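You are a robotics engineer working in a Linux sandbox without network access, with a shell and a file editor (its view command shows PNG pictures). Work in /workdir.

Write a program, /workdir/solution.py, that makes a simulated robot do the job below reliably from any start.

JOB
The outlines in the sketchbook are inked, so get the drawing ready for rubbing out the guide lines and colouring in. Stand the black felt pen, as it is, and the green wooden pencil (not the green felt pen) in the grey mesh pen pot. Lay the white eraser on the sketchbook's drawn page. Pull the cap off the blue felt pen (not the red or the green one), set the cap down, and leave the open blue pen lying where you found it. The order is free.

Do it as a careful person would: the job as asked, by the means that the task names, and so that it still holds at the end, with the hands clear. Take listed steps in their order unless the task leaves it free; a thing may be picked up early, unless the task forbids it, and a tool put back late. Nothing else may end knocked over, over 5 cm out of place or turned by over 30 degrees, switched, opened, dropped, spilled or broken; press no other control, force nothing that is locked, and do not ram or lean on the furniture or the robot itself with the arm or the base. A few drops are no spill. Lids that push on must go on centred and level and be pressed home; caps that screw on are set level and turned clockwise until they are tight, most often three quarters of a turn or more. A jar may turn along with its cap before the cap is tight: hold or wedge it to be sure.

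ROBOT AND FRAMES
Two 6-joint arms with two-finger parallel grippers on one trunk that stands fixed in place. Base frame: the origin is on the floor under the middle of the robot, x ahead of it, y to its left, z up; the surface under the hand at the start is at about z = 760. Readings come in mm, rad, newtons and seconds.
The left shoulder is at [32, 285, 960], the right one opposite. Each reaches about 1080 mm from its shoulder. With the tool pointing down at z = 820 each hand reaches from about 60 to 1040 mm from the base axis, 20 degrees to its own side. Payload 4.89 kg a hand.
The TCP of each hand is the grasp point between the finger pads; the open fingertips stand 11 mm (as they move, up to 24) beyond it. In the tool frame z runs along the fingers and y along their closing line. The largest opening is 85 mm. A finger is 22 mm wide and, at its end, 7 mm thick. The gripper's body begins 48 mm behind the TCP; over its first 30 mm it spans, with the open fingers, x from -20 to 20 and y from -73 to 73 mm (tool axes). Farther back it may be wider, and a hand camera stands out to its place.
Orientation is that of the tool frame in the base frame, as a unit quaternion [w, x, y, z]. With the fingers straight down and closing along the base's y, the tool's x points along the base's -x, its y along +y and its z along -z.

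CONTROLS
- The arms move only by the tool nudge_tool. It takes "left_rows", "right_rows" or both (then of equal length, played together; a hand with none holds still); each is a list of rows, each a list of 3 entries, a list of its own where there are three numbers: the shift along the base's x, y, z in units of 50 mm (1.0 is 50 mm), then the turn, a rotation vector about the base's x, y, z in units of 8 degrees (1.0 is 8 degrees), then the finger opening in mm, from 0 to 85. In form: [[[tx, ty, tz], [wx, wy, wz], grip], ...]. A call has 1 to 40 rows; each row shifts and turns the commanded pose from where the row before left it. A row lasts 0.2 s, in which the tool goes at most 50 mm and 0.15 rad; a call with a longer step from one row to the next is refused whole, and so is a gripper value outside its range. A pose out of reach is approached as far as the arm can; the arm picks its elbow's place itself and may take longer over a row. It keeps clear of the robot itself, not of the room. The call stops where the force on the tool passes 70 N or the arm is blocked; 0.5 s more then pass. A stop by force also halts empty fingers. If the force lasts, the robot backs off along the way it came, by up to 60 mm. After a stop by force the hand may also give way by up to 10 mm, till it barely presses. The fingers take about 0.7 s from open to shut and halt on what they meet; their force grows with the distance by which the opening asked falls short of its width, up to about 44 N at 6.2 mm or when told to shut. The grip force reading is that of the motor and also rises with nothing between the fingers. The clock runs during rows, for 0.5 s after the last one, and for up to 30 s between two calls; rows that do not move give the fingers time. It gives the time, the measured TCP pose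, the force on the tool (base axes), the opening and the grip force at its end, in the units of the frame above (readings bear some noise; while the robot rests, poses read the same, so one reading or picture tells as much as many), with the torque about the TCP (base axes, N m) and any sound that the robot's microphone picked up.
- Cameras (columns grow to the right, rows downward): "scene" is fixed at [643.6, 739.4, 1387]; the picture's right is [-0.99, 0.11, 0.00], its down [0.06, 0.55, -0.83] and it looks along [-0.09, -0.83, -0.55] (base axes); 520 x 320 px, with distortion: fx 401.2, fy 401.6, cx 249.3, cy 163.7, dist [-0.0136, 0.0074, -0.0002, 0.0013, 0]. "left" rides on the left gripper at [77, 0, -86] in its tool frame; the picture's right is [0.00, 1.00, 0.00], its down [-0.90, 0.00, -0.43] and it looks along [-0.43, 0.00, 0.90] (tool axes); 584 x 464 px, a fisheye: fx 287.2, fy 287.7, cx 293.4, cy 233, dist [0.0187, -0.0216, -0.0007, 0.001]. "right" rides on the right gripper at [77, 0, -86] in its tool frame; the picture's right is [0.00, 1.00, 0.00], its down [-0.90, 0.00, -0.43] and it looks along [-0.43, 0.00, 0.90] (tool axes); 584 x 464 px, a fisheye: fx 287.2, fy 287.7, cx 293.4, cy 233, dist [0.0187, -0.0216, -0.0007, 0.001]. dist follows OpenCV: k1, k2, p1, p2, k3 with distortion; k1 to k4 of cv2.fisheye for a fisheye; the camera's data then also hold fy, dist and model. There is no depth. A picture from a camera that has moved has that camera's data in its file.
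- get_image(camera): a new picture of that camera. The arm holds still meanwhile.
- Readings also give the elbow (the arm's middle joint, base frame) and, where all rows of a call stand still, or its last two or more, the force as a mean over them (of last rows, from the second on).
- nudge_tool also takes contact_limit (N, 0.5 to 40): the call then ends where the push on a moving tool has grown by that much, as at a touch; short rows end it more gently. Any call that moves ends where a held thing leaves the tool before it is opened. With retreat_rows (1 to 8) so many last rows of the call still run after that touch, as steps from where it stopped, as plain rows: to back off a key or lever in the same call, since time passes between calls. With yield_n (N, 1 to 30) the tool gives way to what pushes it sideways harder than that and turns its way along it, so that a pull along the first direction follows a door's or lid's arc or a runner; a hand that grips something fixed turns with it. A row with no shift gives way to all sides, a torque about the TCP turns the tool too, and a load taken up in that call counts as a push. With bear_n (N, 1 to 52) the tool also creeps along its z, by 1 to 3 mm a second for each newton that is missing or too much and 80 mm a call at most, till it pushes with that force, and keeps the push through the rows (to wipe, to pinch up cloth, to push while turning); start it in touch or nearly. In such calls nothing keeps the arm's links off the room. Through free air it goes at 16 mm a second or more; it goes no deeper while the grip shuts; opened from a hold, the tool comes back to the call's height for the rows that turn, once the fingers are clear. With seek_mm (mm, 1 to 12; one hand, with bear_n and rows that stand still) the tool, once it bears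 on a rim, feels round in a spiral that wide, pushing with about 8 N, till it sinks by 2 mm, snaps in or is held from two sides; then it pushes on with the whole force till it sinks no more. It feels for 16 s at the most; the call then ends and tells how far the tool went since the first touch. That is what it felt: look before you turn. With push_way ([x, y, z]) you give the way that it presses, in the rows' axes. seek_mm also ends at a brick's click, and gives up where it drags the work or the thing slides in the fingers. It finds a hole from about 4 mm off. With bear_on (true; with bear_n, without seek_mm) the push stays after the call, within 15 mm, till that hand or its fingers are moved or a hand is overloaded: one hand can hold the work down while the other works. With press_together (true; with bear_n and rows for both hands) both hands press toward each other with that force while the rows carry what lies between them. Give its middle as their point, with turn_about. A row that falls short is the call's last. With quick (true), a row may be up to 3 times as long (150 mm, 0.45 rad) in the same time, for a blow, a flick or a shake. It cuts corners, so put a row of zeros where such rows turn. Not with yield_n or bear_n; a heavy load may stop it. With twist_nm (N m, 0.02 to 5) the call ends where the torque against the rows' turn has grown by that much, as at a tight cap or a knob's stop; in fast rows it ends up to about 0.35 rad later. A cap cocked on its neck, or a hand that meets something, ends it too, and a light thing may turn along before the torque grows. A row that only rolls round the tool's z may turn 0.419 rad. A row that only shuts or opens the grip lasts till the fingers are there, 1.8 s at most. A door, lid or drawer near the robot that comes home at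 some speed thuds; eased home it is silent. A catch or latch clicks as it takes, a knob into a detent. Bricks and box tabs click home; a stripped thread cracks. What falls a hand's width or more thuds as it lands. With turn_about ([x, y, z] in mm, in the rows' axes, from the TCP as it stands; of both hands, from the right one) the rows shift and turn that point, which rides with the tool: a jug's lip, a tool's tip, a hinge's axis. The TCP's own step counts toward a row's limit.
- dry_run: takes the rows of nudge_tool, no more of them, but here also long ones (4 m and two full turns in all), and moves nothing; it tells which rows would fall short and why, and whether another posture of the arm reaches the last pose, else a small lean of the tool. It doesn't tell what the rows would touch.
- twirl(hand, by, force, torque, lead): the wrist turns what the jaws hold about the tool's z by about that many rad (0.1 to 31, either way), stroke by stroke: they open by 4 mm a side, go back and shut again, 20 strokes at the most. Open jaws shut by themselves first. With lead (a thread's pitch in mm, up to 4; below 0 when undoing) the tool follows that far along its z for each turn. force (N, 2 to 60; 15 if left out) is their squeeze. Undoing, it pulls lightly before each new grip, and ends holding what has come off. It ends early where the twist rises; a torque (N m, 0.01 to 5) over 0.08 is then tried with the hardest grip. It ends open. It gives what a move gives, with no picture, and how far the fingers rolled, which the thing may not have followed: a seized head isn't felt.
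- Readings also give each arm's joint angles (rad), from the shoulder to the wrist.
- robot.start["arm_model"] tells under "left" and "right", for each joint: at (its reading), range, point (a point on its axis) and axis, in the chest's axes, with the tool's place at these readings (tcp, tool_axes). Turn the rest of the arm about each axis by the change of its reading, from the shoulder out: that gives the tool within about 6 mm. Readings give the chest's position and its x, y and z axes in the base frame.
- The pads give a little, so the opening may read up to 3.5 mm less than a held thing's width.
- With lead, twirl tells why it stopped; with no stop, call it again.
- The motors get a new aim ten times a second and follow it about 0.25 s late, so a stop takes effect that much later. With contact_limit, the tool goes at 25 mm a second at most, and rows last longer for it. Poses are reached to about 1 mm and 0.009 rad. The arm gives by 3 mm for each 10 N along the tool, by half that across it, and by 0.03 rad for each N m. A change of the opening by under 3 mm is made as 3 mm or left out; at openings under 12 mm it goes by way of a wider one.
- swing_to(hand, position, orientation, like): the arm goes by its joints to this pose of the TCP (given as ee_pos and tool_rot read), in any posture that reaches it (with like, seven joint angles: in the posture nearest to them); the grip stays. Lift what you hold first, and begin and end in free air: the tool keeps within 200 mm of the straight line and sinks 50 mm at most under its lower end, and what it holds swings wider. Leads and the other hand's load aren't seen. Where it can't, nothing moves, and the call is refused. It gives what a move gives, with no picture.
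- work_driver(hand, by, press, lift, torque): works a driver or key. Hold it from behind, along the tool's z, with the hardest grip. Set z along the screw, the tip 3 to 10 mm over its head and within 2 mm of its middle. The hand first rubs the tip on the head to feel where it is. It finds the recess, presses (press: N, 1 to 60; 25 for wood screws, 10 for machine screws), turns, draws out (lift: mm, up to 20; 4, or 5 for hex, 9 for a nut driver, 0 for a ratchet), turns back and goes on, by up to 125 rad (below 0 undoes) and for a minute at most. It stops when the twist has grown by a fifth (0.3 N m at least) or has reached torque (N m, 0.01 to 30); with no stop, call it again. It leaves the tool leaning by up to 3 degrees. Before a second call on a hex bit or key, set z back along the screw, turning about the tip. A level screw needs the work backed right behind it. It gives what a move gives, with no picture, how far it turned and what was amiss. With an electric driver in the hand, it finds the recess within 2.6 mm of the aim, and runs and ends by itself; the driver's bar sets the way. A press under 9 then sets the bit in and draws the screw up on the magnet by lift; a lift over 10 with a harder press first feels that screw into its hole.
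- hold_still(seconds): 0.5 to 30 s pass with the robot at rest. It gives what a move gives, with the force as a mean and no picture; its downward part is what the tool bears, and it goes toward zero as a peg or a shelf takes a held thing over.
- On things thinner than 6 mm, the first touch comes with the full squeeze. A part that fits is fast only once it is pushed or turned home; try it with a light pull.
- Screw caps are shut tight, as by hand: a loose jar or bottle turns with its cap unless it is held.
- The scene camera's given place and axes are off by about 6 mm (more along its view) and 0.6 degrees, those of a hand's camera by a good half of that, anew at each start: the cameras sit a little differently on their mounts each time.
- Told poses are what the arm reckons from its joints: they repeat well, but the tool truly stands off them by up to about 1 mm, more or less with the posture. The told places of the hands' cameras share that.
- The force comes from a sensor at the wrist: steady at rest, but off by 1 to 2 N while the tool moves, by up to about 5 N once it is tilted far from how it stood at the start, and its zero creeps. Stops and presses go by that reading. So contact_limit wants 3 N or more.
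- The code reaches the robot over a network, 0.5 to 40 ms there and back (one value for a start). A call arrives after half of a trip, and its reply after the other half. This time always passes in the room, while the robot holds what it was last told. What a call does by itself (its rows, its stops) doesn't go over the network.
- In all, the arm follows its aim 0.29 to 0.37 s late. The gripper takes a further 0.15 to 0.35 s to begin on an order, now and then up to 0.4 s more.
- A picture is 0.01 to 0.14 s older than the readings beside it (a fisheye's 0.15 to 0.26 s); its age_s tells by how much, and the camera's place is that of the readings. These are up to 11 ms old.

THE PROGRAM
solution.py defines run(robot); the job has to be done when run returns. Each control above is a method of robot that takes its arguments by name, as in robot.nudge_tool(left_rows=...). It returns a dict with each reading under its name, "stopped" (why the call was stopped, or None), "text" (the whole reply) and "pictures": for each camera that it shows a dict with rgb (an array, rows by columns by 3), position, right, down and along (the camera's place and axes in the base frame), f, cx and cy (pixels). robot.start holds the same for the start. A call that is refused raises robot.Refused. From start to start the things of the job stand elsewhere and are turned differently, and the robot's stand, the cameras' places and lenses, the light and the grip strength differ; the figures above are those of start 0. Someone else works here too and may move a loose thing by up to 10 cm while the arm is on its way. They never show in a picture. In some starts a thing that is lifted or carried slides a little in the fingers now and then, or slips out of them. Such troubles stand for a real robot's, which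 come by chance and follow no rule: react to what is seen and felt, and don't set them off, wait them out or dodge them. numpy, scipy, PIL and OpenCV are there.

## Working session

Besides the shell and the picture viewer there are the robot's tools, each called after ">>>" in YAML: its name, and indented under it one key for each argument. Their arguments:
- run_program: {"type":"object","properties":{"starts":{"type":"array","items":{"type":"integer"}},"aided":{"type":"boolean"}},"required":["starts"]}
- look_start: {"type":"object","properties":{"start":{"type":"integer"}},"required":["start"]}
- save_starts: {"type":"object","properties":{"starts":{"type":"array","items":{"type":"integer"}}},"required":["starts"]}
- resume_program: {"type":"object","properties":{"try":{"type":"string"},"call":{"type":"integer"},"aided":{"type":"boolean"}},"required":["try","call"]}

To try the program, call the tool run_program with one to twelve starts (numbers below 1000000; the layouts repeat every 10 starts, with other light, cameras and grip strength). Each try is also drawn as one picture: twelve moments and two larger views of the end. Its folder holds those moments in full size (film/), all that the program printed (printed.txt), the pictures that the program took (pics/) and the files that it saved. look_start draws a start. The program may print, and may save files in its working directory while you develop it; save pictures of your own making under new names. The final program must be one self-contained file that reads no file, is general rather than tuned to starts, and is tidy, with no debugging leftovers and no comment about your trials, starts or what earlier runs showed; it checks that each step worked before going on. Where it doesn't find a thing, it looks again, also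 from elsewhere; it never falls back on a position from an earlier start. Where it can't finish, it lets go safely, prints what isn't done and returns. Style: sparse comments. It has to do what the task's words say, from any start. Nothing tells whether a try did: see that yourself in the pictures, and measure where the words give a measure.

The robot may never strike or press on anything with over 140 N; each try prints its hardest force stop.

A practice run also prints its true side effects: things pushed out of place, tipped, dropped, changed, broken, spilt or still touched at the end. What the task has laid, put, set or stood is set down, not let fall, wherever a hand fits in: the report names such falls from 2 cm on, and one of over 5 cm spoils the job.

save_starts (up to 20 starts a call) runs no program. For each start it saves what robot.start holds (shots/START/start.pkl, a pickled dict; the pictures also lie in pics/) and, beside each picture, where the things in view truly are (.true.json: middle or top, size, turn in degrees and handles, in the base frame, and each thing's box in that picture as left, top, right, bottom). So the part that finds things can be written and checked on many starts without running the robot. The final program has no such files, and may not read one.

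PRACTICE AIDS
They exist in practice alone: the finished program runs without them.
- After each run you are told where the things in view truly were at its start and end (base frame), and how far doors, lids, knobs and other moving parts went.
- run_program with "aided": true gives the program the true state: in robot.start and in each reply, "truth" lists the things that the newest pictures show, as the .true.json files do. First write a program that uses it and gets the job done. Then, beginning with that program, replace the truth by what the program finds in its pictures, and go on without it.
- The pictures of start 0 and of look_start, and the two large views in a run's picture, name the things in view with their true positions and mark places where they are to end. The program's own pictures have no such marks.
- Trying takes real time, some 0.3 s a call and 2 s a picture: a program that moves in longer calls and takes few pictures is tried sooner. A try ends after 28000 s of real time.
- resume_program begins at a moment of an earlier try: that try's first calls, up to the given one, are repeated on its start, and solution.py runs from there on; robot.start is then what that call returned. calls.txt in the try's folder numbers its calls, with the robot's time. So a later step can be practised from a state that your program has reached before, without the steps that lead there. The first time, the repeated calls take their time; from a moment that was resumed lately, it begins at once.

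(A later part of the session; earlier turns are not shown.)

```bash
cd /workdir; cat src/p5_job.py src/dev.py build.sh
```

```text
# ---------------------------------------------------------------- the job

PASSES, TRIES = 3, 5
# Hand, x, y, heading and lean of the views that together cover the desk, and a second set.
SURVEYS = ((("right", 660, -330, 0, 0), ("right", 660, -110, 0, 0), ("left", 660, 400, 0, 0),
            ("left", 660, 130, 0, 0), ("left", 860, 40, -25, 10)),
           (("right", 600, -420, -50, 0), ("right", 700, -200, 50, 0), ("left", 600, 130, -70, 0),
            ("left", 640, 480, 50, 0), ("left", 860, 330, 0, 10), ("left", 840, 60, 15, 15)))


class Job:
    def __init__(self, robot):
        self.desk = Desk()
        self.rig = Rig(robot, self.desk)
        self.plan = Planner(self.rig, self.desk)
        self.home = None  # where the blue pen was found
        self.offered = set()  # the pens that have been taken to the pot
        self.doubted = []  # things that once didn't show to the hand above them
        self.looker = self.latest = None

    # Finding things

    def go(self, hand, pose):
        rig, idle = self.rig, other(hand)
        body = rig.body(hand, pose, rig.opening[hand], slack=0)
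        if body is not None and not rig.load[idle] and gap(body, rig.occupied(idle)) < 110:
            rig.park(idle)
        rig.travel(hand, pose)

    def look(self, hand, pose):
        if not self.rig.load[hand]:
            self.rig.opening[hand] = 85
        self.go(hand, pose)
        self.looker, self.latest = hand, self.rig.view(hand)
        return self.latest

    def spot(self, view, kind, near=None, within=0.0):
        """The best match on the table or on the page."""
        book = self.desk.things.get(BOOK)
        found = [detect(view, form, PAGE if kind == BOOK else TABLE, near, within) for form in forms(kind)]
        if book and kind in SIZE and (near is None or norm(near - book.at) < within + 130):
            found += [detect(view, form, PAGE, near if within else book.at, within or 130) for form in forms(kind)]
            found = [thing for thing in found if thing and (
                self.desk.on_page(thing.at, -4) if thing.at[2] > PAGE else not self.desk.on_page(thing.at, 4))]
        return max(filter(None, found), key=lambda thing: thing.score, default=None)

    def survey(self, places):
        views = []
        for hand, x, y, heading, lean in places:
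            views.append(self.look(hand, Pose(np.array([x, y, TABLE + 300.0 - 3 * lean]), heading, lean)))
            self.desk.chart(views[-1])
        return views

    def candidates(self, kind, views):
        found = [self.spot(view, kind) for view in views]
        distinct = []
        for thing in sorted(filter(None, found), key=lambda thing: -thing.score):
            if thing.score > ENOUGH[thing.kind] - 0.15 and all(norm(thing.at - old.at) > 40 for old in distinct):
                distinct.append(thing)
        return distinct[:2]

    def inspect(self, guess):
        """Looks closely at a thing that should be about there, from elsewhere too if need be."""
        tried = []
        for _ in range(3):
            hand, pose = self.plan.look(guess, tried)
            view = self.look(hand, pose)
            thing = self.spot(view, guess.kind, guess.at, 170)
            if thing and thing.score > ENOUGH[thing.kind]:
                self.desk.note(thing)
                if norm(thing.at - guess.at) < 45:
                    if thing.kind != POT:
                        self.pot_moved(view, 15, whole=True)
                    return thing
                guess = thing
            else:
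                tried.append(pose)
        return None

    def pot_moved(self, view, leeway, whole=False):
        """Whether the view shows the pot away from its place; it is then noted anew."""
        pot = self.desk.things.get(POT)
        seen = pot and detect(view, POT, TABLE, pot.at, 130, whole)
        moved = bool(seen and seen.score > ENOUGH[POT] and norm(seen.at - pot.at) > leeway)
        if moved:
            self.desk.note(seen)
        return moved

    def confirm(self, view, thing):
        """The last look at a thing. Where it fails, but a new search finds the same place, that counts."""
        found_again = any(old.kind == thing.kind and norm(old.at - thing.at) < 10 for old in self.doubted)
        if not found_again and still_there(view, thing) < 0.53:
            self.doubted.append(thing)
            raise Trouble(f"the {thing.kind} is no longer where it was")

    def guesses(self, kind):
        yield from [self.desk.things[form] for form in forms(kind) if form in self.desk.things]
        for places in SURVEYS:
            yield from self.candidates(kind, self.survey(places))

    def locate(self, kind):
        for guess in self.guesses(kind):
            thing = self.inspect(guess)
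            if thing:
                return thing
        raise Trouble(f"the {kind} is not to be found")

    # Handling things

    def close_on(self, grip, kind):
        self.rig.grip(grip.hand, 0)
        if not -3 < self.rig.width(grip.hand) - grip.width < 3.5:
            self.rig.grip(grip.hand, grip.opening)
            raise Trouble(f"the {grip.hand} hand missed the {kind}")

    def reach_down(self, grip):
        """From the hover to just clear of the ground; gives the grip as it then sits on the thing."""
        rig, hand, lean = self.rig, grip.hand, grip.pose.lean
        self.plan.used.append(grip)
        if not rig.feel(hand, grip.pose.moved(-5 * UP)):
            return replace(grip, pose=rig.pose[hand])
        height = rig.pose[hand].at[2] - grip.pose.at[2]
        if height > 22:
            raise Trouble(f"the {hand} hand met something on its way down")
        growth = finger_drop(grip.width - 3, lean) - finger_drop(grip.opening, lean) + 0.4
        rig.move(hand, grip.pose.moved((height + growth) * UP))
        return replace(grip, pose=grip.pose.moved(growth * UP))

    def take(self, grip, thing):
        """Closes the hand on a lying thing."""
        rig, hand = self.rig, grip.hand
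        rig.grip(hand, grip.opening)
        self.go(hand, grip.pose.moved(HOVER * UP))
        self.confirm(rig.view(hand), thing)
        grip = self.reach_down(grip)
        self.close_on(grip, thing.kind)
        rig.load[hand] = grip.load(thing)
        self.desk.forget(thing.kind)

    def lower(self, hand, pose):
        """Carries the load over a place and feels it down."""
        self.go(hand, pose.moved(14 * UP))
        if not self.rig.feel(hand, pose.moved(-10 * UP), step=2):
            raise Trouble(f"there is nothing under the {self.rig.load[hand].kind}")

    def let_go(self, hand):
        rig = self.rig
        load, rig.load[hand] = rig.load[hand], None
        self.desk.note(self.desk.settled(load.lying(rig.pose[hand])))
        rig.grip(hand, int(load.width + 8))
        rig.move(hand, rig.pose[hand].moved(HOVER * UP), step=8)

    def put_aside(self, hand, avoid=()):
        """Lays what the hand holds on the nearest bare place."""
        load, pose = self.rig.load[hand], self.rig.pose[hand]
        along = load.ends[1] - load.ends[0]
        if abs(along[1]) < norm(along) / 2:
            pose = replace(pose, lean=np.degrees(np.arctan(-along[2] / along[0])))
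        thing = load.lying(pose)
        spots = self.plan.table_spots(thing, thing.at, (0, -45, 45), avoid)
        place = cheapest(self.plan.laying(Grip(hand, pose, load.width), thing, spots))
        if not place:
            raise Trouble(f"there is no room for the {load.kind}")
        self.lower(hand, place[0])
        self.let_go(hand)

    def shift(self, thing, spots=()):
        """Lays the thing on one of the spots or, failing that, in the open where it is easier to take."""
        plan = (self.plan.shifting(thing, spots)
                or self.plan.shifting(thing, self.plan.table_spots(thing, MIDDLE, (0, -thing.angle))))
        if not plan:
            raise Trouble(f"the {thing.kind} can't be taken")
        grip, pose = plan
        self.take(grip, thing)
        self.lower(grip.hand, pose)
        self.let_go(grip.hand)

    def free_hands(self):
        """Lays down what the hands still hold, the higher one first, and lifts them off the desk."""
        rig = self.rig
        for hand in sorted(HANDS, key=lambda hand: (bool(rig.load[hand]), -rig.pose[hand].at[2])):
            load, pose = rig.load[hand], rig.pose[hand]
            try:
                if load:
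                    thing = load.lying(pose)
                    if thing.at[2] < self.desk.settled(thing).at[2] + 5:
                        self.let_go(hand)
                    else:
                        self.put_aside(hand)
                elif pose.at[2] < PAGE + HOVER:
                    rig.move(hand, pose.moved(HOVER * UP), step=8)
            except Trouble as trouble:
                print(trouble)

    # The steps: each tells whether it finds its part done, and else works on it.

    def uncap(self):
        pen = self.locate(BLUE)
        self.home = self.home or pen.kind == OPEN_BLUE and pen
        if pen.kind == BLUE:
            self.pull_cap(pen)
        elif norm((pen.at - self.home.at)[:2]) > 18 or abs(wrap(pen.angle - self.home.angle)) > 12:
            self.shift(pen, [(0, replace(self.home, kind=OPEN_BLUE))])
        else:
            return True
        return False

    def pull_cap(self, pen):
        rig, plan = self.rig, self.plan.uncapping(pen)
        if not plan:
            raise Trouble("there is no room to pull the cap off")
        hold, place, pull = plan
        self.take(hold, pen)
        self.home = self.home or pen
        if place is not pen:
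            self.lower(hold.hand, follow(hold.pose, pen, place))
        held = rig.load[hold.hand].lying(rig.pose[hold.hand])
        pull = replace(pull, pose=follow(pull.pose, place, held))
        rig.grip(pull.hand, pull.opening)
        rig.travel(pull.hand, pull.pose.moved(HOVER * UP))
        self.reach_down(pull)
        self.close_on(pull, CAP)
        pull = replace(pull, pose=rig.pose[pull.hand])
        rig.load[pull.hand] = pull.load(Thing(CAP, held.point(CAP_AT), held.angle))
        rig.move(pull.hand, pull.pose.moved(PULL * towards(held.angle)), step=5)
        held, home = (replace(thing, kind=OPEN_BLUE) for thing in (held, self.home))
        rig.load[hold.hand] = replace(hold, pose=rig.pose[hold.hand]).load(held)
        self.put_aside(pull.hand, [home.spheres, held.spheres])
        if norm(held.at - home.at) > 10:
            rig.park(pull.hand)
            self.lower(hold.hand, follow(hold.pose, pen, home))
        self.let_go(hold.hand)

    def lay_eraser(self):
        self.locate(BOOK)
        eraser = self.locate(ERASER)
        if self.desk.on_page(eraser.spheres, 10):
            return True
        self.shift(eraser, self.plan.page_spots())
        return False

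    def stand(self, kind):
        self.look_into_pot()
        if kind in self.desk.standing:
            return True
        pen = self.locate(kind)
        self.offered.discard(kind)
        plan = self.plan.potting(pen)
        if not plan:
            self.shift(pen)
            return False
        grip, meeting = plan
        self.take(grip, pen)
        if meeting:
            self.hand_over(grip, pen, *meeting)
        self.insert(meeting[1].hand if meeting else grip.hand)
        return False

    def hand_over(self, grip, pen, offer, take, offered):
        rig = self.rig
        rig.grip(take.hand, take.opening)
        rig.travel(grip.hand, offer)
        held = rig.load[grip.hand].lying(rig.pose[grip.hand])
        take = replace(take, pose=follow(take.pose, offered, held))
        rig.travel(take.hand, take.pose.moved(HOVER * UP))
        if rig.feel(take.hand, take.pose, step=4):
            raise Trouble(f"the {take.hand} hand met something on its way to the {pen.kind}")
        self.close_on(take, pen.kind)
        rig.load[take.hand], rig.load[grip.hand] = take.load(held), None
        rig.grip(grip.hand, grip.opening)
        rig.move(grip.hand, rig.pose[grip.hand].moved(HOVER * UP), step=10)
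        rig.park(grip.hand)

    def insertion(self, hand):
        plan = cheapest(self.plan.insertions(hand, self.rig.load[hand], self.rig.pose[hand].heading))
        if not plan:
            raise Trouble("the pot is out of reach")
        return plan

    def insert(self, hand):
        rig = self.rig
        load = rig.load[hand]
        self.offered.add(load.kind)
        for _ in range(4):
            entry, final = self.insertion(hand)
            view = self.look(hand, entry)
            if self.pot_moved(view, 14):
                continue
            self.confirm(view, self.desk.things[POT])
            rig.feel(hand, final.moved(-6 * UP), step=3.5)
            ends = rig.pose[hand].world(load.ends)
            if ends[0, 2] < POT_FLOOR + 25 and not self.pot_moved(rig.view(hand), 30):
                rig.load[hand] = None
                rig.grip(hand, RELEASE)
                rig.move(hand, rig.pose[hand].backed(60), step=12)
                self.desk.standing[load.kind] = ends
                return
            rig.move(hand, entry)
        raise Trouble(f"the {load.kind} doesn't go into the pot")

    def look_into_pot(self):
        """Finds the pot, and in it the pens that may have got there."""
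        pot, tried = self.locate(POT), []
        view, found = self.latest, {}
        while True:
            for kind in self.offered - set(found):
                score, ends = standing_in(view, pot, kind)
                if score > 0.58:
                    found[kind] = ends
            if len(found) == len(self.offered) or len(tried) == 2:
                break
            tried.append(self.rig.pose[self.looker])
            view = self.look(*self.plan.look(pot, tried))
        self.desk.standing = found
        for kind in found:
            self.desk.forget(kind)

    # The whole

    def attempt(self, name, action):
        try:
            return action()
        except Exception as trouble:
            print(f"{name}: {trouble}")
            self.free_hands()
            return False

    def get_bearings(self):
        views = self.survey(SURVEYS[0])
        for kind in (BOOK, POT, BLUE, BLACK, ERASER, PENCIL):
            for thing in self.candidates(kind, views)[:1]:
                self.desk.note(thing)

    def run(self):
        steps = {"uncapping the blue pen": self.uncap,
                 "standing the black pen in the pot": partial(self.stand, BLACK),
                 "laying the eraser on the page": self.lay_eraser,
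                 "standing the pencil in the pot": partial(self.stand, PENCIL)}
        self.attempt("looking round", self.get_bearings)
        for _ in range(PASSES):
            handled = len(self.plan.used)
            undone = [name for name, step in steps.items()
                      if not any(self.attempt(name, step) for _ in range(TRIES))]
            if len(self.plan.used) == handled:
                break
        for hand in HANDS:
            self.attempt("clearing the hands", partial(self.rig.park, hand))
        print("Not done: " + ", ".join(undone) if undone else "Done.")


def run(robot):
    Job(robot).run()


# ======== development logging
import pickle, time, traceback, inspect as _inspect
_log, _views, _state = open("log.txt", "w"), [], {"n": 0}
def _P(p): return f"{p.at.round(1).tolist()} h{wrap(p.heading):.1f} l{p.lean:.1f}".replace(", ", ",")
def _who(): return "<".join(f.function for f in _inspect.stack(0)[2:6] if f.function[0] not in "_<")
def L(*a): print(*a, file=_log, flush=True)
_seen = []
def _held(truth):
    rig = _state.get("rig")
    if not rig or not truth: return
    for h in HANDS:
        ld = rig.load[h]
        if ld:
            mid = ld.lying(rig.pose[h]).at; d = np.diff(rig.pose[h].world(ld.ends), axis=0)[0]
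            t = min((t for t in truth if "centre" in t and "tilt" in t), key=lambda t: norm(t["centre"] - mid), default=None)
            if t and norm(t["centre"] - mid) < 60:
                L("     held", ld.kind, "|", t["name"], "err(tool)", ((t["centre"] - mid) @ rig.pose[h].axes).round(1), "tilt", t["tilt"], "exp", np.degrees(np.arccos(d[2] / norm(d))).round())
_prev = {}
def _moved(truth):
    _state.setdefault("truths", []).append((_state["n"], truth))
_init = Rig.__init__
def _init2(self, *a): _init(self, *a); _state["rig"] = self
Rig.__init__ = _init2
_there = still_there
def still_there(view, thing):
    r = _there(view, thing); L(f"     there {thing.kind} {r:.2f}"); return r
_standing = standing_in
def standing_in(view, pot, kind):
    r = _standing(view, pot, kind); L(f"     standing {kind} {r[0]:.2f} {(r[1] - pot.at).round().tolist()}"); return r
_into = Job.look_into_pot
def _into2(self):
    _into(self)
    if EXTRA and self.desk.standing and len(self.desk.standing) > _state.get("extra", 0):
        _state["extra"] = len(self.desk.standing); pot = self.desk.things[POT]
        for turn in (-40, 50):
            p = Pose(np.zeros(3), bearing(pot.at - self.rig.arms["left"].base) + turn, 22); p = p.moved(pot.at + 60 * UP - p.world((17, 0, 150)))
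            if self.plan.free("left", p): self.look("left", p)
Job.look_into_pot = _into2
EXTRA = False
class _Robot:
    def __init__(s, r): s.r, s.start, s.Refused = r, r.start, r.Refused
    def nudge_tool(s, **k):
        _state["n"] += 1
        r = s.r.nudge_tool(**k); h = "left" if "left_rows" in k else "right"
        L(f"#{_state['n']} t{r['t']:.0f} {h[0]} {_who()} n{len(k[h+'_rows'])} at{r[h+'_ee_pos']} F{r[h+'_wrist_force']} w{r['left_grip_width']}/{r['right_grip_width']}".replace(", ", ","), (r["stopped"] or "")[:110], ("SOUND " + str(r["sound"])) if r.get("sound") else "")
        _state["last"] = r
        _held(r.get("truth")); _moved(r.get("truth"))
        return r
    def get_image(s, **k):
        _state["n"] += 1
        r = _state["pic"] = s.r.get_image(**k)
        return r
_view = Rig.view
def _view2(self, hand):
    v = _view(self, hand); r = _state["pic"]; truth = r.get("truth")
    _views.append(dict(n=_state["n"], who=_who(), hand=hand, pic=v.camera, truth=truth, pose=(self.pose[hand].at, self.pose[hand].heading, self.pose[hand].lean), width=self.width(hand),
                       mask=joined([self.pose[hand].world(hand_shape(round(max(self.width(hand), 0)))), self.occupied(other(hand))]),
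                       load=self.load[hand] and (self.load[hand].kind, self.load[hand].ends), things={k: (t.at, t.angle) for k, t in self.desk.things.items()}, standing=dict(self.desk.standing)))
    L(f"#{_state['n']} VIEW {len(_views)-1} {hand[0]} {_who()} {_P(self.pose[hand])}")
    _held(truth)
    return v
Rig.view = _view2
_detect = detect
def detect(view, kind, ground, near=None, within=0.0, whole=True):
    t = _detect(view, kind, ground, near, within, whole)
    if near is not None and t and (t.score > 0.3 or ground == TABLE):
        err = ""
        truth = [x for x in _state["pic"].get("truth") or [] if "centre" in x and x["name"] != "pen cap"]
        if truth and view.camera is _views[-1]["pic"]:
            x = min(truth, key=lambda x: norm(x["centre"][:2] - t.at[:2])); err = f"{x['name']} {(t.at[:2] - x['centre'][:2]).round(1)}"
        L(f"     {kind} {t.at.round(1)} a{t.angle:.1f} s{t.score:.2f} {err}")
    return t
_attempt = Job.attempt
def _attempt2(self, name, action):
    def wrapped():
        try: return action()
        except Trouble: raise
        except Exception:
            L(traceback.format_exc()); raise
    return _attempt(self, name, wrapped)
Job.attempt = _attempt2
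_print = print
def print(*a, **k):
    _print(*a, **k)
    if "file" not in k: L("PRINT", *a)
def run(robot):
    t0 = time.process_time()
    try:
        Job(_Robot(robot)).run()
    except Exception:
        print(traceback.format_exc()[-900:])
    L("cpu", time.process_time() - t0)
    pickle.dump(_views, open("views.pkl", "wb")); pickle.dump(_state.get("truths"), open("truths.pkl", "wb"))
#!/bin/sh
# ./build.sh [dev]: concatenates the sources to solution.py
cat src/p1_geom.py > solution.py; echo >> solution.py
for f in src/p2_vision.py src/p3_motion.py src/p4_plan.py src/p5_job.py; do cat $f >> solution.py; done
[ "$1" = dev ] && cat src/dev.py >> solution.py
python3 -m py_compile solution.py
```

```bash
cd /workdir; ./build.sh dev; cat stats.py
```

```text
import sys,glob,re,numpy as np
for f in sorted(glob.glob(f'runs/{sys.argv[1]}*/log.txt')):
    L=open(f).read().splitlines();o=[]
    there=' '.join(l.split()[1][:3]+l.split()[-1] for l in L if l.startswith('     there'))
    st={k:[float(re.search(r' (-?\d\.\d\d) ',l).group(1)) for l in L if l.startswith('     standing '+k)] for k in('black','pencil')}
    worst={}
    for i,l in enumerate(L):
        m=re.match(r'     held (.*) \| (.*) err\(tool\) \[(.*)\] tilt (\S+) exp (\S+)',l)
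        if m and 'stopped' not in L[i-1] and 'stopped' not in L[i-2]:
            e=np.array(m.group(3).split(),float);k=m.group(1)[:6];dt=min(abs(float(m.group(4))-float(m.group(5))),abs(180-float(m.group(4))-float(m.group(5))))
            if k in('black ','pencil','eraser') and m.group(2) in('felt pen','drawing pencil','eraser'):
                w=worst.get(k,(0,0));worst[k]=(max(w[0],round(np.linalg.norm(e))),max(w[1],round(dt) if k!='eraser' else 0))
    print(f.split('/')[1][4:],'there',there,'| pot',*[f'{min(v):.2f}' for v in st.values() if v],'| held',*[f'{k.strip()}{v}' for k,v in worst.items()],'|',L[-1][:7],*[l[:90] for l in L if 'SOUND' in l or 'Traceback' in l])
```

>>> run_program:
  starts: [30,31,32,33,34,35,36,37,38,39]
  aided: true

```text
start 30: the program ran to its end; ended at 345 s after 153 calls; force stops 0; side effects: none; picture: runs/008_start30/film.png
truly, at the start (base frame, mm): felt pen middle [868.0, -109.0, 781.0], turned -137.0 degrees; pen pot top [625.0, 204.0, 764.0], turned 10.0 degrees; drawing pencil middle [555.0, -400.0, 764.0], turned -90.0 degrees; eraser middle [546.0, 220.0, 766.0], turned -78.0 degrees; sketchbook middle [924.0, -126.0, 770.0], turned -111.0 degrees; felt pen middle [621.0, -49.0, 765.0], turned 0.0 degrees; pen pot middle [625.0, 204.0, 809.0], turned 10.0 degrees; pen cap middle [621.0, 19.0, 765.0], turned 0.0 degrees; paint jar lid middle [838.0, -302.0, 799.0], turned -73.0 degrees; pen cap middle [781.0, -232.0, 765.0], turned -43.0 degrees; red paint jar middle [838.0, -302.0, 781.0], turned -73.0 degrees; paint jar lid middle [871.0, -320.0, 799.0], turned -113.0 degrees; violet paint jar middle [871.0, -320.0, 781.0], turned -113.0 degrees; mobile phone middle [830.0, -467.0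, 765.0], turned -127.0 degrees; water spray trigger middle [740.0, -700.0, 940.0], turned to -0.0 degrees (shut 0.0, open 20.0); paint palette middle [863.0, 122.0, 764.0], turned -90.0 degrees
truly, at the end (base frame, mm): felt pen middle [630.0, 211.0, 825.0], turned -88.0 degrees; pen pot top [625.0, 204.0, 764.0], turned 10.0 degrees; drawing pencil middle [646.0, 207.0, 838.0], turned 84.0 degrees; eraser middle [925.0, -121.0, 782.0], turned 8.0 degrees; sketchbook middle [924.0, -126.0, 770.0], turned -111.0 degrees; felt pen middle [629.0, -48.0, 764.0], turned 179.0 degrees; pen pot middle [625.0, 204.0, 809.0], turned 10.0 degrees; water spray trigger middle [740.0, -700.0, 940.0], turned to -0.0 degrees (shut 0.0, open 20.0); water spray middle [735.0, -730.0, 872.0], turned -100.0 degrees; mobile phone middle [830.0, -467.0, 765.0], turned -127.0 degrees
truly, parts that move: water spray trigger turns from 0 (shut) to 20 (open) degrees: -0 at the start, -0 to -0 on the way, -0 at the end; lamp head turns from 0 (shut) to 75 (open) degrees: -0 at the start, -0 to -0 on the way, -0 at the end; painted page turns from 0 (shut) to 181 (open) degrees: -0 at the start, -0 to -0 on the way, -0 at the end; second page turns from 0 (shut) to 181 (open) degrees: -0 at the start, -0 to -0 on the way, -0 at the end; third page turns from 0 (shut) to 181 (open) degrees: -0 at the start, -0 to -0 on the way, -0 at the end
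laying the eraser on the page: the eraser slipped out of the right hand
laying the eraser on the page: the eraser slipped out of the right hand
Done.

start 31: the program ran to its end; ended at 271 s after 117 calls; force stops 0; side effects: none; picture: runs/008_start31/film.png
truly, at the start (base frame, mm): felt pen middle [868.0, -109.0, 781.0], turned -137.0 degrees; pen pot top [664.0, 430.0, 764.0], turned 151.0 degrees; drawing pencil middle [555.0, -400.0, 764.0], turned -90.0 degrees; eraser middle [610.0, 284.0, 766.0], turned -134.0 degrees; sketchbook middle [924.0, -126.0, 770.0], turned -111.0 degrees; felt pen middle [621.0, -49.0, 765.0], turned 0.0 degrees; pen cap middle [781.0, -232.0, 765.0], turned -43.0 degrees; paint jar lid middle [838.0, -302.0, 799.0], turned -73.0 degrees; red paint jar middle [838.0, -302.0, 781.0], turned -73.0 degrees; paint jar lid middle [871.0, -320.0, 799.0], turned -113.0 degrees; pen cap middle [621.0, 19.0, 765.0], turned 0.0 degrees; violet paint jar middle [871.0, -320.0, 781.0], turned -113.0 degrees; pen pot middle [664.0, 430.0, 809.0], turned 151.0 degrees; paint jar lid middle [907.0, -336.0, 766.0], turned -70.0 degrees; mobile phone middle [830.0, -467.0, 765.0], turned -127.0 degrees; white paint jar middle [935.0, -354.0, 781.0], turned 178.0 degrees
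truly, at the end (base frame, mm): felt pen middle [683.0, 432.0, 831.0], turned -5.0 degrees; pen pot top [664.0, 430.0, 764.0], turned 151.0 degrees; drawing pencil middle [682.0, 423.0, 837.0], turned -47.0 degrees; eraser middle [920.0, -121.0, 782.0], turned -171.0 degrees; sketchbook middle [924.0, -126.0, 770.0], turned -111.0 degrees; felt pen middle [623.0, -49.0, 764.0], turned 178.0 degrees; pen pot middle [664.0, 430.0, 809.0], turned 151.0 degrees; water spray trigger middle [740.0, -700.0, 940.0], turned to -0.0 degrees (shut 0.0, open 20.0); water spray middle [735.0, -730.0, 872.0], turned -100.0 degrees; mobile phone middle [830.0, -467.0, 765.0], turned -127.0 degrees
truly, parts that move: lamp head turns from 0 (shut) to 75 (open) degrees: -0 at the start, -0 to -0 on the way, -0 at the end; painted page turns from 0 (shut) to 181 (open) degrees: -0 at the start, -0 to -0 on the way, -0 at the end; second page turns from 0 (shut) to 181 (open) degrees: -0 at the start, -0 to -0 on the way, -0 at the end; third page turns from 0 (shut) to 181 (open) degrees: -0 at the start, -0 to -0 on the way, -0 at the end; water spray trigger turns from 0 (shut) to 20 (open) degrees: -0 at the start, -0 to -0 on the way, -0 at the end
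Done.

start 32: the program ran to its end; ended at 298 s after 125 calls; force stops 0; side effects: none; picture: runs/008_start32/film.png
truly, at the start (base frame, mm): felt pen middle [918.0, -59.0, 781.0], turned -137.0 degrees; pen pot top [652.0, 204.0, 764.0], turned -172.0 degrees; drawing pencil middle [605.0, -350.0, 764.0], turned -90.0 degrees; eraser middle [745.0, 145.0, 766.0], turned 175.0 degrees; sketchbook middle [974.0, -76.0, 770.0], turned -111.0 degrees; felt pen middle [671.0, 1.0, 765.0], turned 0.0 degrees; pen pot middle [652.0, 204.0, 809.0], turned -172.0 degrees; pen cap middle [671.0, 69.0, 765.0], turned 0.0 degrees; paint palette middle [913.0, 172.0, 764.0], turned -90.0 degrees; pen cap middle [831.0, -182.0, 765.0], turned -43.0 degrees
truly, at the end (base frame, mm): felt pen middle [666.0, 215.0, 830.0], turned 4.0 degrees; pen pot top [652.0, 204.0, 764.0], turned -172.0 degrees; drawing pencil middle [653.0, 220.0, 836.0], turned -6.0 degrees; eraser middle [971.0, -70.0, 782.0], turned 109.0 degrees; sketchbook middle [974.0, -76.0, 770.0], turned -111.0 degrees; felt pen middle [675.0, 1.0, 764.0], turned 178.0 degrees; water spray trigger middle [790.0, -650.0, 940.0], turned to -0.0 degrees (shut 0.0, open 20.0); pen pot middle [652.0, 204.0, 809.0], turned -172.0 degrees; water spray middle [785.0, -680.0, 872.0], turned -100.0 degrees
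truly, parts that move: water spray trigger turns from 0 (shut) to 20 (open) degrees: -0 at the start, -0 to -0 on the way, -0 at the end; painted page turns from 0 (shut) to 181 (open) degrees: -0 at the start, -0 to -0 on the way, -0 at the end; second page turns from 0 (shut) to 181 (open) degrees: -0 at the start, -0 to -0 on the way, -0 at the end; third page turns from 0 (shut) to 181 (open) degrees: -0 at the start, -0 to -0 on the way, -0 at the end
Done.

start 33: the program ran to its end; ended at 300 s after 126 calls; force stops 0; side effects: none; picture: runs/008_start33/film.png
truly, at the start (base frame, mm): felt pen middle [918.0, -59.0, 781.0], turned -137.0 degrees; pen pot top [848.0, 423.0, 764.0], turned -161.0 degrees; drawing pencil middle [605.0, -350.0, 764.0], turned -90.0 degrees; eraser middle [799.0, -72.0, 766.0], turned -95.0 degrees; sketchbook middle [974.0, -76.0, 770.0], turned -111.0 degrees; felt pen middle [671.0, 1.0, 765.0], turned 0.0 degrees; pen cap middle [671.0, 69.0, 765.0], turned 0.0 degrees; pen cap middle [831.0, -182.0, 765.0], turned -43.0 degrees; paint jar lid middle [888.0, -252.0, 799.0], turned -73.0 degrees; pen pot middle [848.0, 423.0, 809.0], turned -161.0 degrees; water spray trigger middle [790.0, -650.0, 940.0], turned to -0.0 degrees (shut 0.0, open 20.0); red paint jar middle [888.0, -252.0, 781.0], turned -73.0 degrees; mobile phone middle [880.0, -417.0, 765.0], turned -127.0 degrees; paint jar lid middle [921.0, -270.0, 799.0], turned -113.0 degrees; violet paint jar middle [921.0, -270.0, 781.0], turned -113.0 degrees; paint palette middle [913.0, 172.0, 764.0], turned -90.0 degrees
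truly, at the end (base frame, mm): felt pen middle [865.0, 425.0, 829.0], turned 14.0 degrees; pen pot top [848.0, 423.0, 764.0], turned -161.0 degrees; drawing pencil middle [847.0, 407.0, 835.0], turned -52.0 degrees; eraser middle [973.0, -68.0, 782.0], turned -131.0 degrees; sketchbook middle [974.0, -76.0, 770.0], turned -111.0 degrees; felt pen middle [672.0, 1.0, 764.0], turned 178.0 degrees; water spray trigger middle [790.0, -650.0, 940.0], turned to -0.0 degrees (shut 0.0, open 20.0); water spray middle [785.0, -680.0, 872.0], turned -100.0 degrees; pen pot middle [848.0, 423.0, 809.0], turned -161.0 degrees
truly, parts that move: water spray trigger turns from 0 (shut) to 20 (open) degrees: -0 at the start, -0 to -0 on the way, -0 at the end; lamp head turns from 0 (shut) to 75 (open) degrees: -0 at the start, -0 to -0 on the way, -0 at the end; painted page turns from 0 (shut) to 181 (open) degrees: -0 at the start, -0 to -0 on the way, -0 at the end; third page turns from 0 (shut) to 181 (open) degrees: -0 at the start, -0 to -0 on the way, -0 at the end; second page turns from 0 (shut) to 181 (open) degrees: -0 at the start, -0 to -0 on the way, -0 at the end
laying the eraser on the page: the right hand finds no way
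laying the eraser on the page: the right hand finds no way
laying the eraser on the page: the right hand finds no way
laying the eraser on the page: the right hand finds no way
Done.

start 34: the program ran to its end; ended at 297 s after 126 calls; force stops 0; side effects: none; picture: runs/008_start34/film.png
truly, at the start (base frame, mm): felt pen middle [918.0, -9.0, 781.0], turned -137.0 degrees; pen pot top [619.0, 275.0, 764.0], turned -84.0 degrees; drawing pencil middle [605.0, -300.0, 764.0], turned -90.0 degrees; eraser middle [763.0, 264.0, 766.0], turned -81.0 degrees; sketchbook middle [974.0, -26.0, 770.0], turned -111.0 degrees; felt pen middle [671.0, 52.0, 765.0], turned 0.0 degrees; pen pot middle [619.0, 275.0, 809.0], turned -84.0 degrees; pen cap middle [671.0, 119.0, 765.0], turned 0.0 degrees; paint palette middle [913.0, 222.0, 764.0], turned -90.0 degrees; pen cap middle [1027.0, 432.0, 765.0], turned 172.0 degrees; pen cap middle [831.0, -132.0, 765.0], turned -43.0 degrees; paint jar lid middle [888.0, -202.0, 799.0], turned -73.0 degrees
truly, at the end (base frame, mm): felt pen middle [624.0, 284.0, 826.0], turned -9.0 degrees; pen pot top [619.0, 275.0, 764.0], turned -84.0 degrees; drawing pencil middle [639.0, 273.0, 837.0], turned 120.0 degrees; eraser middle [982.0, -21.0, 782.0], turned -31.0 degrees; sketchbook middle [974.0, -26.0, 770.0], turned -111.0 degrees; felt pen middle [673.0, 51.0, 765.0], turned 179.0 degrees; pen pot middle [619.0, 275.0, 809.0], turned -84.0 degrees; water spray trigger middle [790.0, -600.0, 940.0], turned to -0.0 degrees (shut 0.0, open 20.0); water spray middle [785.0, -630.0, 872.0], turned -100.0 degrees
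truly, parts that move: water spray trigger turns from 0 (shut) to 20 (open) degrees: -0 at the start, -0 to -0 on the way, -0 at the end; painted page turns from 0 (shut) to 181 (open) degrees: -0 at the start, -0 to -0 on the way, -0 at the end; second page turns from 0 (shut) to 181 (open) degrees: -0 at the start, -0 to -0 on the way, -0 at the end; third page turns from 0 (shut) to 181 (open) degrees: -0 at the start, -0 to -0 on the way, -0 at the end
Done.

start 35: the program ran to its end; ended at 307 s after 128 calls; force stops 0; side effects: none; picture: runs/008_start35/film.png
truly, at the start (base frame, mm): felt pen middle [918.0, -9.0, 781.0], turned -137.0 degrees; pen pot top [818.0, 474.0, 764.0], turned 62.0 degrees; drawing pencil middle [605.0, -300.0, 764.0], turned -90.0 degrees; eraser middle [671.0, 195.0, 766.0], turned 37.0 degrees; sketchbook middle [974.0, -26.0, 770.0], turned -111.0 degrees; felt pen middle [671.0, 51.0, 765.0], turned 0.0 degrees; pen cap middle [671.0, 119.0, 765.0], turned 0.0 degrees; pen pot middle [818.0, 474.0, 809.0], turned 62.0 degrees; paint palette middle [913.0, 222.0, 764.0], turned -90.0 degrees
truly, at the end (base frame, mm): felt pen middle [837.0, 479.0, 832.0], turned -27.0 degrees; pen pot top [818.0, 474.0, 764.0], turned 62.0 degrees; drawing pencil middle [828.0, 488.0, 836.0], turned -175.0 degrees; eraser middle [969.0, -15.0, 782.0], turned 29.0 degrees; sketchbook middle [974.0, -26.0, 770.0], turned -111.0 degrees; felt pen middle [676.0, 52.0, 764.0], turned 179.0 degrees; water spray trigger middle [790.0, -600.0, 940.0], turned to -0.0 degrees (shut 0.0, open 20.0); water spray middle [785.0, -630.0, 872.0], turned -100.0 degrees; pen pot middle [818.0, 474.0, 809.0], turned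 62.0 degrees
truly, parts that move: water spray trigger turns from 0 (shut) to 20 (open) degrees: -0 at the start, -0 to -0 on the way, -0 at the end; painted page turns from 0 (shut) to 181 (open) degrees: -0 at the start, -0 to -0 on the way, -0 at the end; second page turns from 0 (shut) to 181 (open) degrees: -0 at the start, -0 to -0 on the way, -0 at the end; third page turns from 0 (shut) to 181 (open) degrees: -0 at the start, -0 to -0 on the way, -0 at the end
Done.

start 36: the program ran to its end; ended at 276 s after 117 calls; force stops 0; side effects: none; picture: runs/008_start36/film.png
truly, at the start (base frame, mm): felt pen middle [868.0, -59.0, 781.0], turned -137.0 degrees; pen pot top [617.0, 471.0, 764.0], turned -17.0 degrees; drawing pencil middle [555.0, -350.0, 764.0], turned -90.0 degrees; eraser middle [561.0, 215.0, 766.0], turned 163.0 degrees; sketchbook middle [924.0, -76.0, 770.0], turned -111.0 degrees; felt pen middle [621.0, 1.0, 765.0], turned 0.0 degrees; pen pot middle [617.0, 471.0, 809.0], turned -17.0 degrees; pen cap middle [621.0, 69.0, 765.0], turned 0.0 degrees; paint palette middle [863.0, 172.0, 764.0], turned -90.0 degrees; pen cap middle [781.0, -182.0, 765.0], turned -43.0 degrees; paint jar lid middle [838.0, -252.0, 799.0], turned -73.0 degrees; ruler middle [880.0, 595.0, 761.0], turned -2.0 degrees; pen cap middle [977.0, 382.0, 765.0], turned 172.0 degrees; red paint jar middle [838.0, -252.0, 781.0], turned -73.0 degrees
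truly, at the end (base frame, mm): felt pen middle [623.0, 477.0, 825.0], turned -4.0 degrees; pen pot top [617.0, 471.0, 764.0], turned -17.0 degrees; drawing pencil middle [642.0, 482.0, 845.0], turned 92.0 degrees; eraser middle [920.0, -69.0, 782.0], turned -172.0 degrees; sketchbook middle [924.0, -76.0, 770.0], turned -111.0 degrees; felt pen middle [625.0, 1.0, 764.0], turned 179.0 degrees; pen pot middle [617.0, 471.0, 809.0], turned -17.0 degrees; water spray trigger middle [740.0, -650.0, 940.0], turned to -0.0 degrees (shut 0.0, open 20.0); water spray middle [735.0, -680.0, 872.0], turned -100.0 degrees; mobile phone middle [830.0, -417.0, 765.0], turned -127.0 degrees
truly, parts that move: water spray trigger turns from 0 (shut) to 20 (open) degrees: -0 at the start, -0 to -0 on the way, -0 at the end; lamp head turns from 0 (shut) to 75 (open) degrees: -0 at the start, -0 to -0 on the way, -0 at the end; painted page turns from 0 (shut) to 181 (open) degrees: -0 at the start, -0 to -0 on the way, -0 at the end; second page turns from 0 (shut) to 181 (open) degrees: -0 at the start, -0 to -0 on the way, -0 at the end; third page turns from 0 (shut) to 181 (open) degrees: -0 at the start, -0 to -0 on the way, -0 at the end
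Done.

start 37: the program ran to its end; ended at 323 s after 139 calls; force stops 0; side effects: none; picture: runs/008_start37/film.png
truly, at the start (base frame, mm): felt pen middle [968.0, -9.0, 781.0], turned -137.0 degrees; pen pot top [730.0, 505.0, 764.0], turned 140.0 degrees; drawing pencil middle [655.0, -300.0, 764.0], turned -90.0 degrees; eraser middle [780.0, -40.0, 766.0], turned 71.0 degrees; sketchbook middle [1024.0, -26.0, 770.0], turned -111.0 degrees; felt pen middle [721.0, 51.0, 765.0], turned 0.0 degrees; pen cap middle [881.0, -132.0, 765.0], turned -43.0 degrees; paint jar lid middle [938.0, -202.0, 799.0], turned -73.0 degrees; pen pot middle [730.0, 505.0, 809.0], turned 140.0 degrees; red paint jar middle [938.0, -202.0, 781.0], turned -73.0 degrees; pen cap middle [721.0, 119.0, 765.0], turned 0.0 degrees; paint jar lid middle [971.0, -220.0, 799.0], turned -113.0 degrees; violet paint jar middle [971.0, -220.0, 781.0], turned -113.0 degrees; mobile phone middle [930.0, -367.0, 765.0], turned -127.0 degrees; paint jar lid middle [1007.0, -236.0, 766.0], turned -70.0 degrees; white paint jar middle [1035.0, -254.0, 781.0], turned 178.0 degrees
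truly, at the end (base frame, mm): felt pen middle [737.0, 509.0, 825.0], turned 17.0 degrees; pen pot top [730.0, 505.0, 764.0], turned 140.0 degrees; drawing pencil middle [736.0, 525.0, 838.0], turned 31.0 degrees; eraser middle [986.0, -26.0, 782.0], turned 29.0 degrees; sketchbook middle [1024.0, -26.0, 770.0], turned -111.0 degrees; felt pen middle [722.0, 52.0, 765.0], turned 178.0 degrees; pen pot middle [730.0, 505.0, 809.0], turned 140.0 degrees; water spray trigger middle [840.0, -600.0, 940.0], turned to -0.0 degrees (shut 0.0, open 20.0); water spray middle [835.0, -630.0, 872.0], turned -100.0 degrees
truly, parts that move: water spray trigger turns from 0 (shut) to 20 (open) degrees: -0 at the start, -0 to -0 on the way, -0 at the end; painted page turns from 0 (shut) to 181 (open) degrees: -0 at the start, -0 to -0 on the way, -0 at the end; third page turns from 0 (shut) to 181 (open) degrees: -0 at the start, -0 to -0 on the way, -0 at the end; second page turns from 0 (shut) to 181 (open) degrees: -0 at the start, -0 to -0 on the way, -0 at the end; phone volume key slides from 0 (shut) to 1 (open) mm: -0 at the start, -0 to -0 on the way, -0 at the end
laying the eraser on the page: the eraser is no longer where it was
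Done.

start 38: the program ran to its end; ended at 279 s after 118 calls; force stops 0; side effects: none; picture: runs/008_start38/film.png
truly, at the start (base frame, mm): felt pen middle [918.0, -59.0, 781.0], turned -137.0 degrees; pen pot top [661.0, 543.0, 764.0], turned -11.0 degrees; drawing pencil middle [605.0, -350.0, 764.0], turned -90.0 degrees; eraser middle [596.0, 99.0, 766.0], turned -39.0 degrees; sketchbook middle [974.0, -76.0, 770.0], turned -111.0 degrees; felt pen middle [671.0, 1.0, 765.0], turned 0.0 degrees; pen cap middle [831.0, -182.0, 765.0], turned -43.0 degrees; paint jar lid middle [888.0, -252.0, 799.0], turned -73.0 degrees; pen cap middle [671.0, 69.0, 765.0], turned 0.0 degrees; red paint jar middle [888.0, -252.0, 781.0], turned -73.0 degrees; pen pot middle [661.0, 543.0, 809.0], turned -11.0 degrees; paint jar lid middle [921.0, -270.0, 799.0], turned -113.0 degrees; violet paint jar middle [921.0, -270.0, 781.0], turned -113.0 degrees; paint palette middle [913.0, 172.0, 764.0], turned -90.0 degrees; mobile phone middle [880.0, -417.0, 765.0], turned -127.0 degrees; paint jar lid middle [957.0, -286.0, 766.0], turned -70.0 degrees
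truly, at the end (base frame, mm): felt pen middle [680.0, 548.0, 831.0], turned 10.0 degrees; pen pot top [661.0, 543.0, 764.0], turned -11.0 degrees; drawing pencil middle [677.0, 538.0, 836.0], turned 105.0 degrees; eraser middle [967.0, -71.0, 782.0], turned -151.0 degrees; sketchbook middle [974.0, -76.0, 770.0], turned -111.0 degrees; felt pen middle [666.0, 2.0, 764.0], turned -2.0 degrees; pen pot middle [661.0, 543.0, 809.0], turned -11.0 degrees; water spray trigger middle [790.0, -650.0, 940.0], turned to -0.0 degrees (shut 0.0, open 20.0); water spray middle [785.0, -680.0, 872.0], turned -100.0 degrees
truly, parts that move: water spray trigger turns from 0 (shut) to 20 (open) degrees: -0 at the start, -0 to -0 on the way, -0 at the end; painted page turns from 0 (shut) to 181 (open) degrees: -0 at the start, -0 to -0 on the way, -0 at the end; second page turns from 0 (shut) to 181 (open) degrees: -0 at the start, -0 to -0 on the way, -0 at the end; third page turns from 0 (shut) to 181 (open) degrees: -0 at the start, -0 to -0 on the way, -0 at the end
Done.

start 39: the program ran to its end; ended at 266 s after 116 calls; force stops 0; side effects: none; picture: runs/008_start39/film.png
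truly, at the start (base frame, mm): felt pen middle [918.0, -109.0, 781.0], turned -137.0 degrees; pen pot top [718.0, 476.0, 764.0], turned 104.0 degrees; drawing pencil middle [605.0, -400.0, 764.0], turned -90.0 degrees; eraser middle [750.0, -139.0, 766.0], turned -26.0 degrees; sketchbook middle [974.0, -126.0, 770.0], turned -111.0 degrees; felt pen middle [671.0, -49.0, 765.0], turned 0.0 degrees; pen cap middle [671.0, 19.0, 765.0], turned 0.0 degrees; pen cap middle [831.0, -232.0, 765.0], turned -43.0 degrees; paint jar lid middle [888.0, -302.0, 799.0], turned -73.0 degrees; red paint jar middle [888.0, -302.0, 781.0], turned -73.0 degrees; paint jar lid middle [921.0, -320.0, 799.0], turned -113.0 degrees; violet paint jar middle [921.0, -320.0, 781.0], turned -113.0 degrees; mobile phone middle [880.0, -467.0, 765.0], turned -127.0 degrees; paint jar lid middle [957.0, -336.0, 766.0], turned -70.0 degrees; white paint jar middle [985.0, -354.0, 781.0], turned 178.0 degrees; painted page middle [972.0, -118.0, 776.0], turned to -0.0 degrees (shut 0.0, open 181.0)
truly, at the end (base frame, mm): felt pen middle [726.0, 480.0, 825.0], turned -34.0 degrees; pen pot top [718.0, 476.0, 764.0], turned 104.0 degrees; drawing pencil middle [737.0, 470.0, 837.0], turned 50.0 degrees; eraser middle [975.0, -113.0, 782.0], turned 9.0 degrees; sketchbook middle [974.0, -126.0, 770.0], turned -111.0 degrees; felt pen middle [674.0, -49.0, 764.0], turned 179.0 degrees; pen pot middle [718.0, 476.0, 809.0], turned 104.0 degrees; water spray trigger middle [790.0, -700.0, 940.0], turned to -0.0 degrees (shut 0.0, open 20.0)
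truly, parts that move: painted page turns from 0 (shut) to 181 (open) degrees: -0 at the start, -0 to -0 on the way, -0 at the end; water spray trigger turns from 0 (shut) to 20 (open) degrees: -0 at the start, -0 to -0 on the way, -0 at the end; second page turns from 0 (shut) to 181 (open) degrees: -0 at the start, -0 to -0 on the way, -0 at the end; third page turns from 0 (shut) to 181 (open) degrees: -0 at the start, -0 to -0 on the way, -0 at the end
Done.
```

```bash
cd /workdir; python3 stats.py 008; grep -n -i "eraser\|slip" runs/008_start30/log.txt | head -80; grep -n "PRINT" runs/008_start30/log.txt
```

```text
start30 there blu0.85 bla0.81 pot0.81 era0.70 era0.94 era0.73 pen0.86 pot0.63 | pot 0.92 0.90 | held black(8, 1) eraser(4, 0) pencil(4, 0) | cpu 39.
start31 there blu0.79 bla0.83 pot0.85 era0.90 pen0.69 pot0.79 | pot 0.95 0.90 | held black(3, 2) eraser(2, 0) pencil(4, 0) | cpu 31.
start32 there blu0.90 bla0.83 pot0.80 era0.68 pen0.96 pot0.72 | pot 0.95 0.86 | held black(7, 2) eraser(4, 0) pencil(1, 1) | cpu 37.
start33 there blu0.64 bla0.85 pot0.84 era1.00 era0.98 pen0.71 pot0.76 | pot 0.95 0.85 | held black(1, 1) eraser(4, 0) pencil(5, 1) | cpu 31.
start34 there blu0.70 bla0.79 pot0.84 era0.82 pen0.94 pot0.81 | pot 0.94 0.95 | held black(7, 5) eraser(6, 0) pencil(5, 5) | cpu 28.
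start35 there blu0.60 bla0.60 pot0.69 era0.64 pen0.75 pot0.65 | pot 0.96 0.90 | held black(5, 2) eraser(2, 0) pencil(4, 0) | cpu 31.
start36 there blu0.89 bla0.78 pot0.86 era0.56 pen0.90 pot0.79 | pot 0.88 0.86 | held black(4, 1) eraser(2, 0) pencil(3, 0) | cpu 32.
start37 there blu0.80 bla0.82 bla0.92 pot0.82 era0.51 pen0.96 pot0.79 | pot 0.95 0.88 | held black(2, 0) eraser(1, 0) pencil(2, 0) | cpu 33.
start38 there blu0.85 bla0.82 pot0.85 era0.89 pen0.96 pot0.66 | pot 0.94 0.93 | held black(1, 1) eraser(3, 0) pencil(5, 0) | cpu 30.
start39 there blu0.87 bla0.82 pot0.73 era0.65 pen0.95 pot0.72 | pot 0.95 0.93 | held black(3, 1) eraser(2, 0) pencil(3, 1) | cpu 29.
17:     eraser [ 910.3 -134.5  782. ] a-37.5 s0.35 
18:     eraser [ 910.6 -134.3  782. ] a-25.5 s0.39 sketchbook [-13.4  -8.3]
124:#70 VIEW 14 r look<inspect<locate<lay_eraser [875.8,-137.6,959.9] h19.2 l19.7
128:#72 VIEW 15 l look<inspect<locate<lay_eraser [563.4,209.5,906.6] h-22.7 l0.1
129:     eraser [548.9 215.9 766. ] a-77.8 s0.99 eraser [ 2.9 -4.1]
134:#76 VIEW 16 r take<shift<lay_eraser<wrapped [544.3,237.0,815.6] h102.2 l-14.7
135:     there eraser 0.70
140:     held eraser | sketchbook err(tool) [-3.7  6.2 23.2] tilt 0 exp 90.0
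141:PRINT laying the eraser on the page: the eraser slipped out of the right hand
143:#82 VIEW 17 r look<inspect<locate<lay_eraser [880.3,-136.6,960.4] h19.4 l20.1
147:#84 VIEW 18 r look<inspect<locate<lay_eraser [751.1,-95.3,906.4] h24.8 l-0.1
148:     eraser [684.5 -80.  766. ] a-63.2 s1.00 eraser [ 4.5 -2. ]
149:     eraser [673.2 -63.6 782. ] a122.5 s0.41 eraser [-6.8 14.4]
151:#86 VIEW 19 r look<inspect<locate<lay_eraser [699.8,-71.4,905.9] h28.8 l0.2
152:     eraser [683.5 -79.3 766. ] a-63.8 s0.99 eraser [ 3.5 -1.3]
156:#89 VIEW 20 r take<shift<lay_eraser<wrapped [683.8,-79.8,814.6] h-63.9 l14.9
157:     there eraser 0.94
162:     held eraser | sketchbook err(tool) [10.1 -5.2 21.5] tilt 0 exp 90.0
163:PRINT laying the eraser on the page: the eraser slipped out of the right hand
165:#95 VIEW 21 r look<inspect<locate<lay_eraser [881.2,-136.5,960.4] h19.0 l20.0
169:#97 VIEW 22 r look<inspect<locate<lay_eraser [820.1,-92.8,906.0] h23.3 l0.2
170:     eraser [757.2 -92.3 766. ] a-41.2 s1.00 eraser [ 4.2 -1.3]
171:     eraser [755.2 -93.6 782. ] a-41.2 s0.36 eraser [ 2.2 -2.6]
173:#99 VIEW 23 r look<inspect<locate<lay_eraser [773.0,-85.2,905.8] h25.1 l-0.2
174:     eraser [755.9 -92.1 766. ] a-41.2 s0.98 eraser [ 2.9 -1.1]
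175:     eraser [872.4  17.2 782. ] a-161.5 s0.38 paint jar lid [-94.6 -13.8]
179:#102 VIEW 24 r take<shift<lay_eraser<wrapped [755.5,-91.6,815.1] h-41.3 l15.0
180:     there eraser 0.73
185:     held eraser | eraser err(tool) [ 3.7 -0.3  0.5] tilt 0 exp 90.0
187:     held eraser | sketchbook err(tool) [ 3.9 -5.2 -1.7] tilt 0 exp 90.0
191:#111 VIEW 25 r look<inspect<locate<lay_eraser [880.1,-136.2,960.1] h19.1 l20.2
192:     sketchbook [ 927.4 -120.   776. ] a68.2 s0.82 eraser [2.4 1. ]
195:#113 VIEW 26 r look<inspect<locate<lay_eraser [897.9,-130.7,919.0] h19.1 l19.9
196:     eraser [ 940.3 -118.1  766. ] a8.8 s0.94 eraser [15.3  2.9]
197:     eraser [ 929.1 -121.6  782. ] a8.8 s0.91 eraser [ 4.1 -0.6]
261:#147 VIEW 35 r look<inspect<locate<lay_eraser [881.8,-135.2,960.5] h19.0 l19.6
262:     sketchbook [ 927.9 -119.7  776. ] a68.5 s0.82 eraser [2.9 1.3]
265:#149 VIEW 36 r look<inspect<locate<lay_eraser [899.2,-132.3,918.9] h19.0 l20.0
266:     eraser [ 940.6 -118.1  766. ] a9.5 s0.98 eraser [15.6  2.9]
267:     eraser [ 929.8 -121.6  782. ] a8.8 s0.97 eraser [ 4.8 -0.6]
141:PRINT laying the eraser on the page: the eraser slipped out of the right hand
163:PRINT laying the eraser on the page: the eraser slipped out of the right hand
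276:PRINT Done.
```

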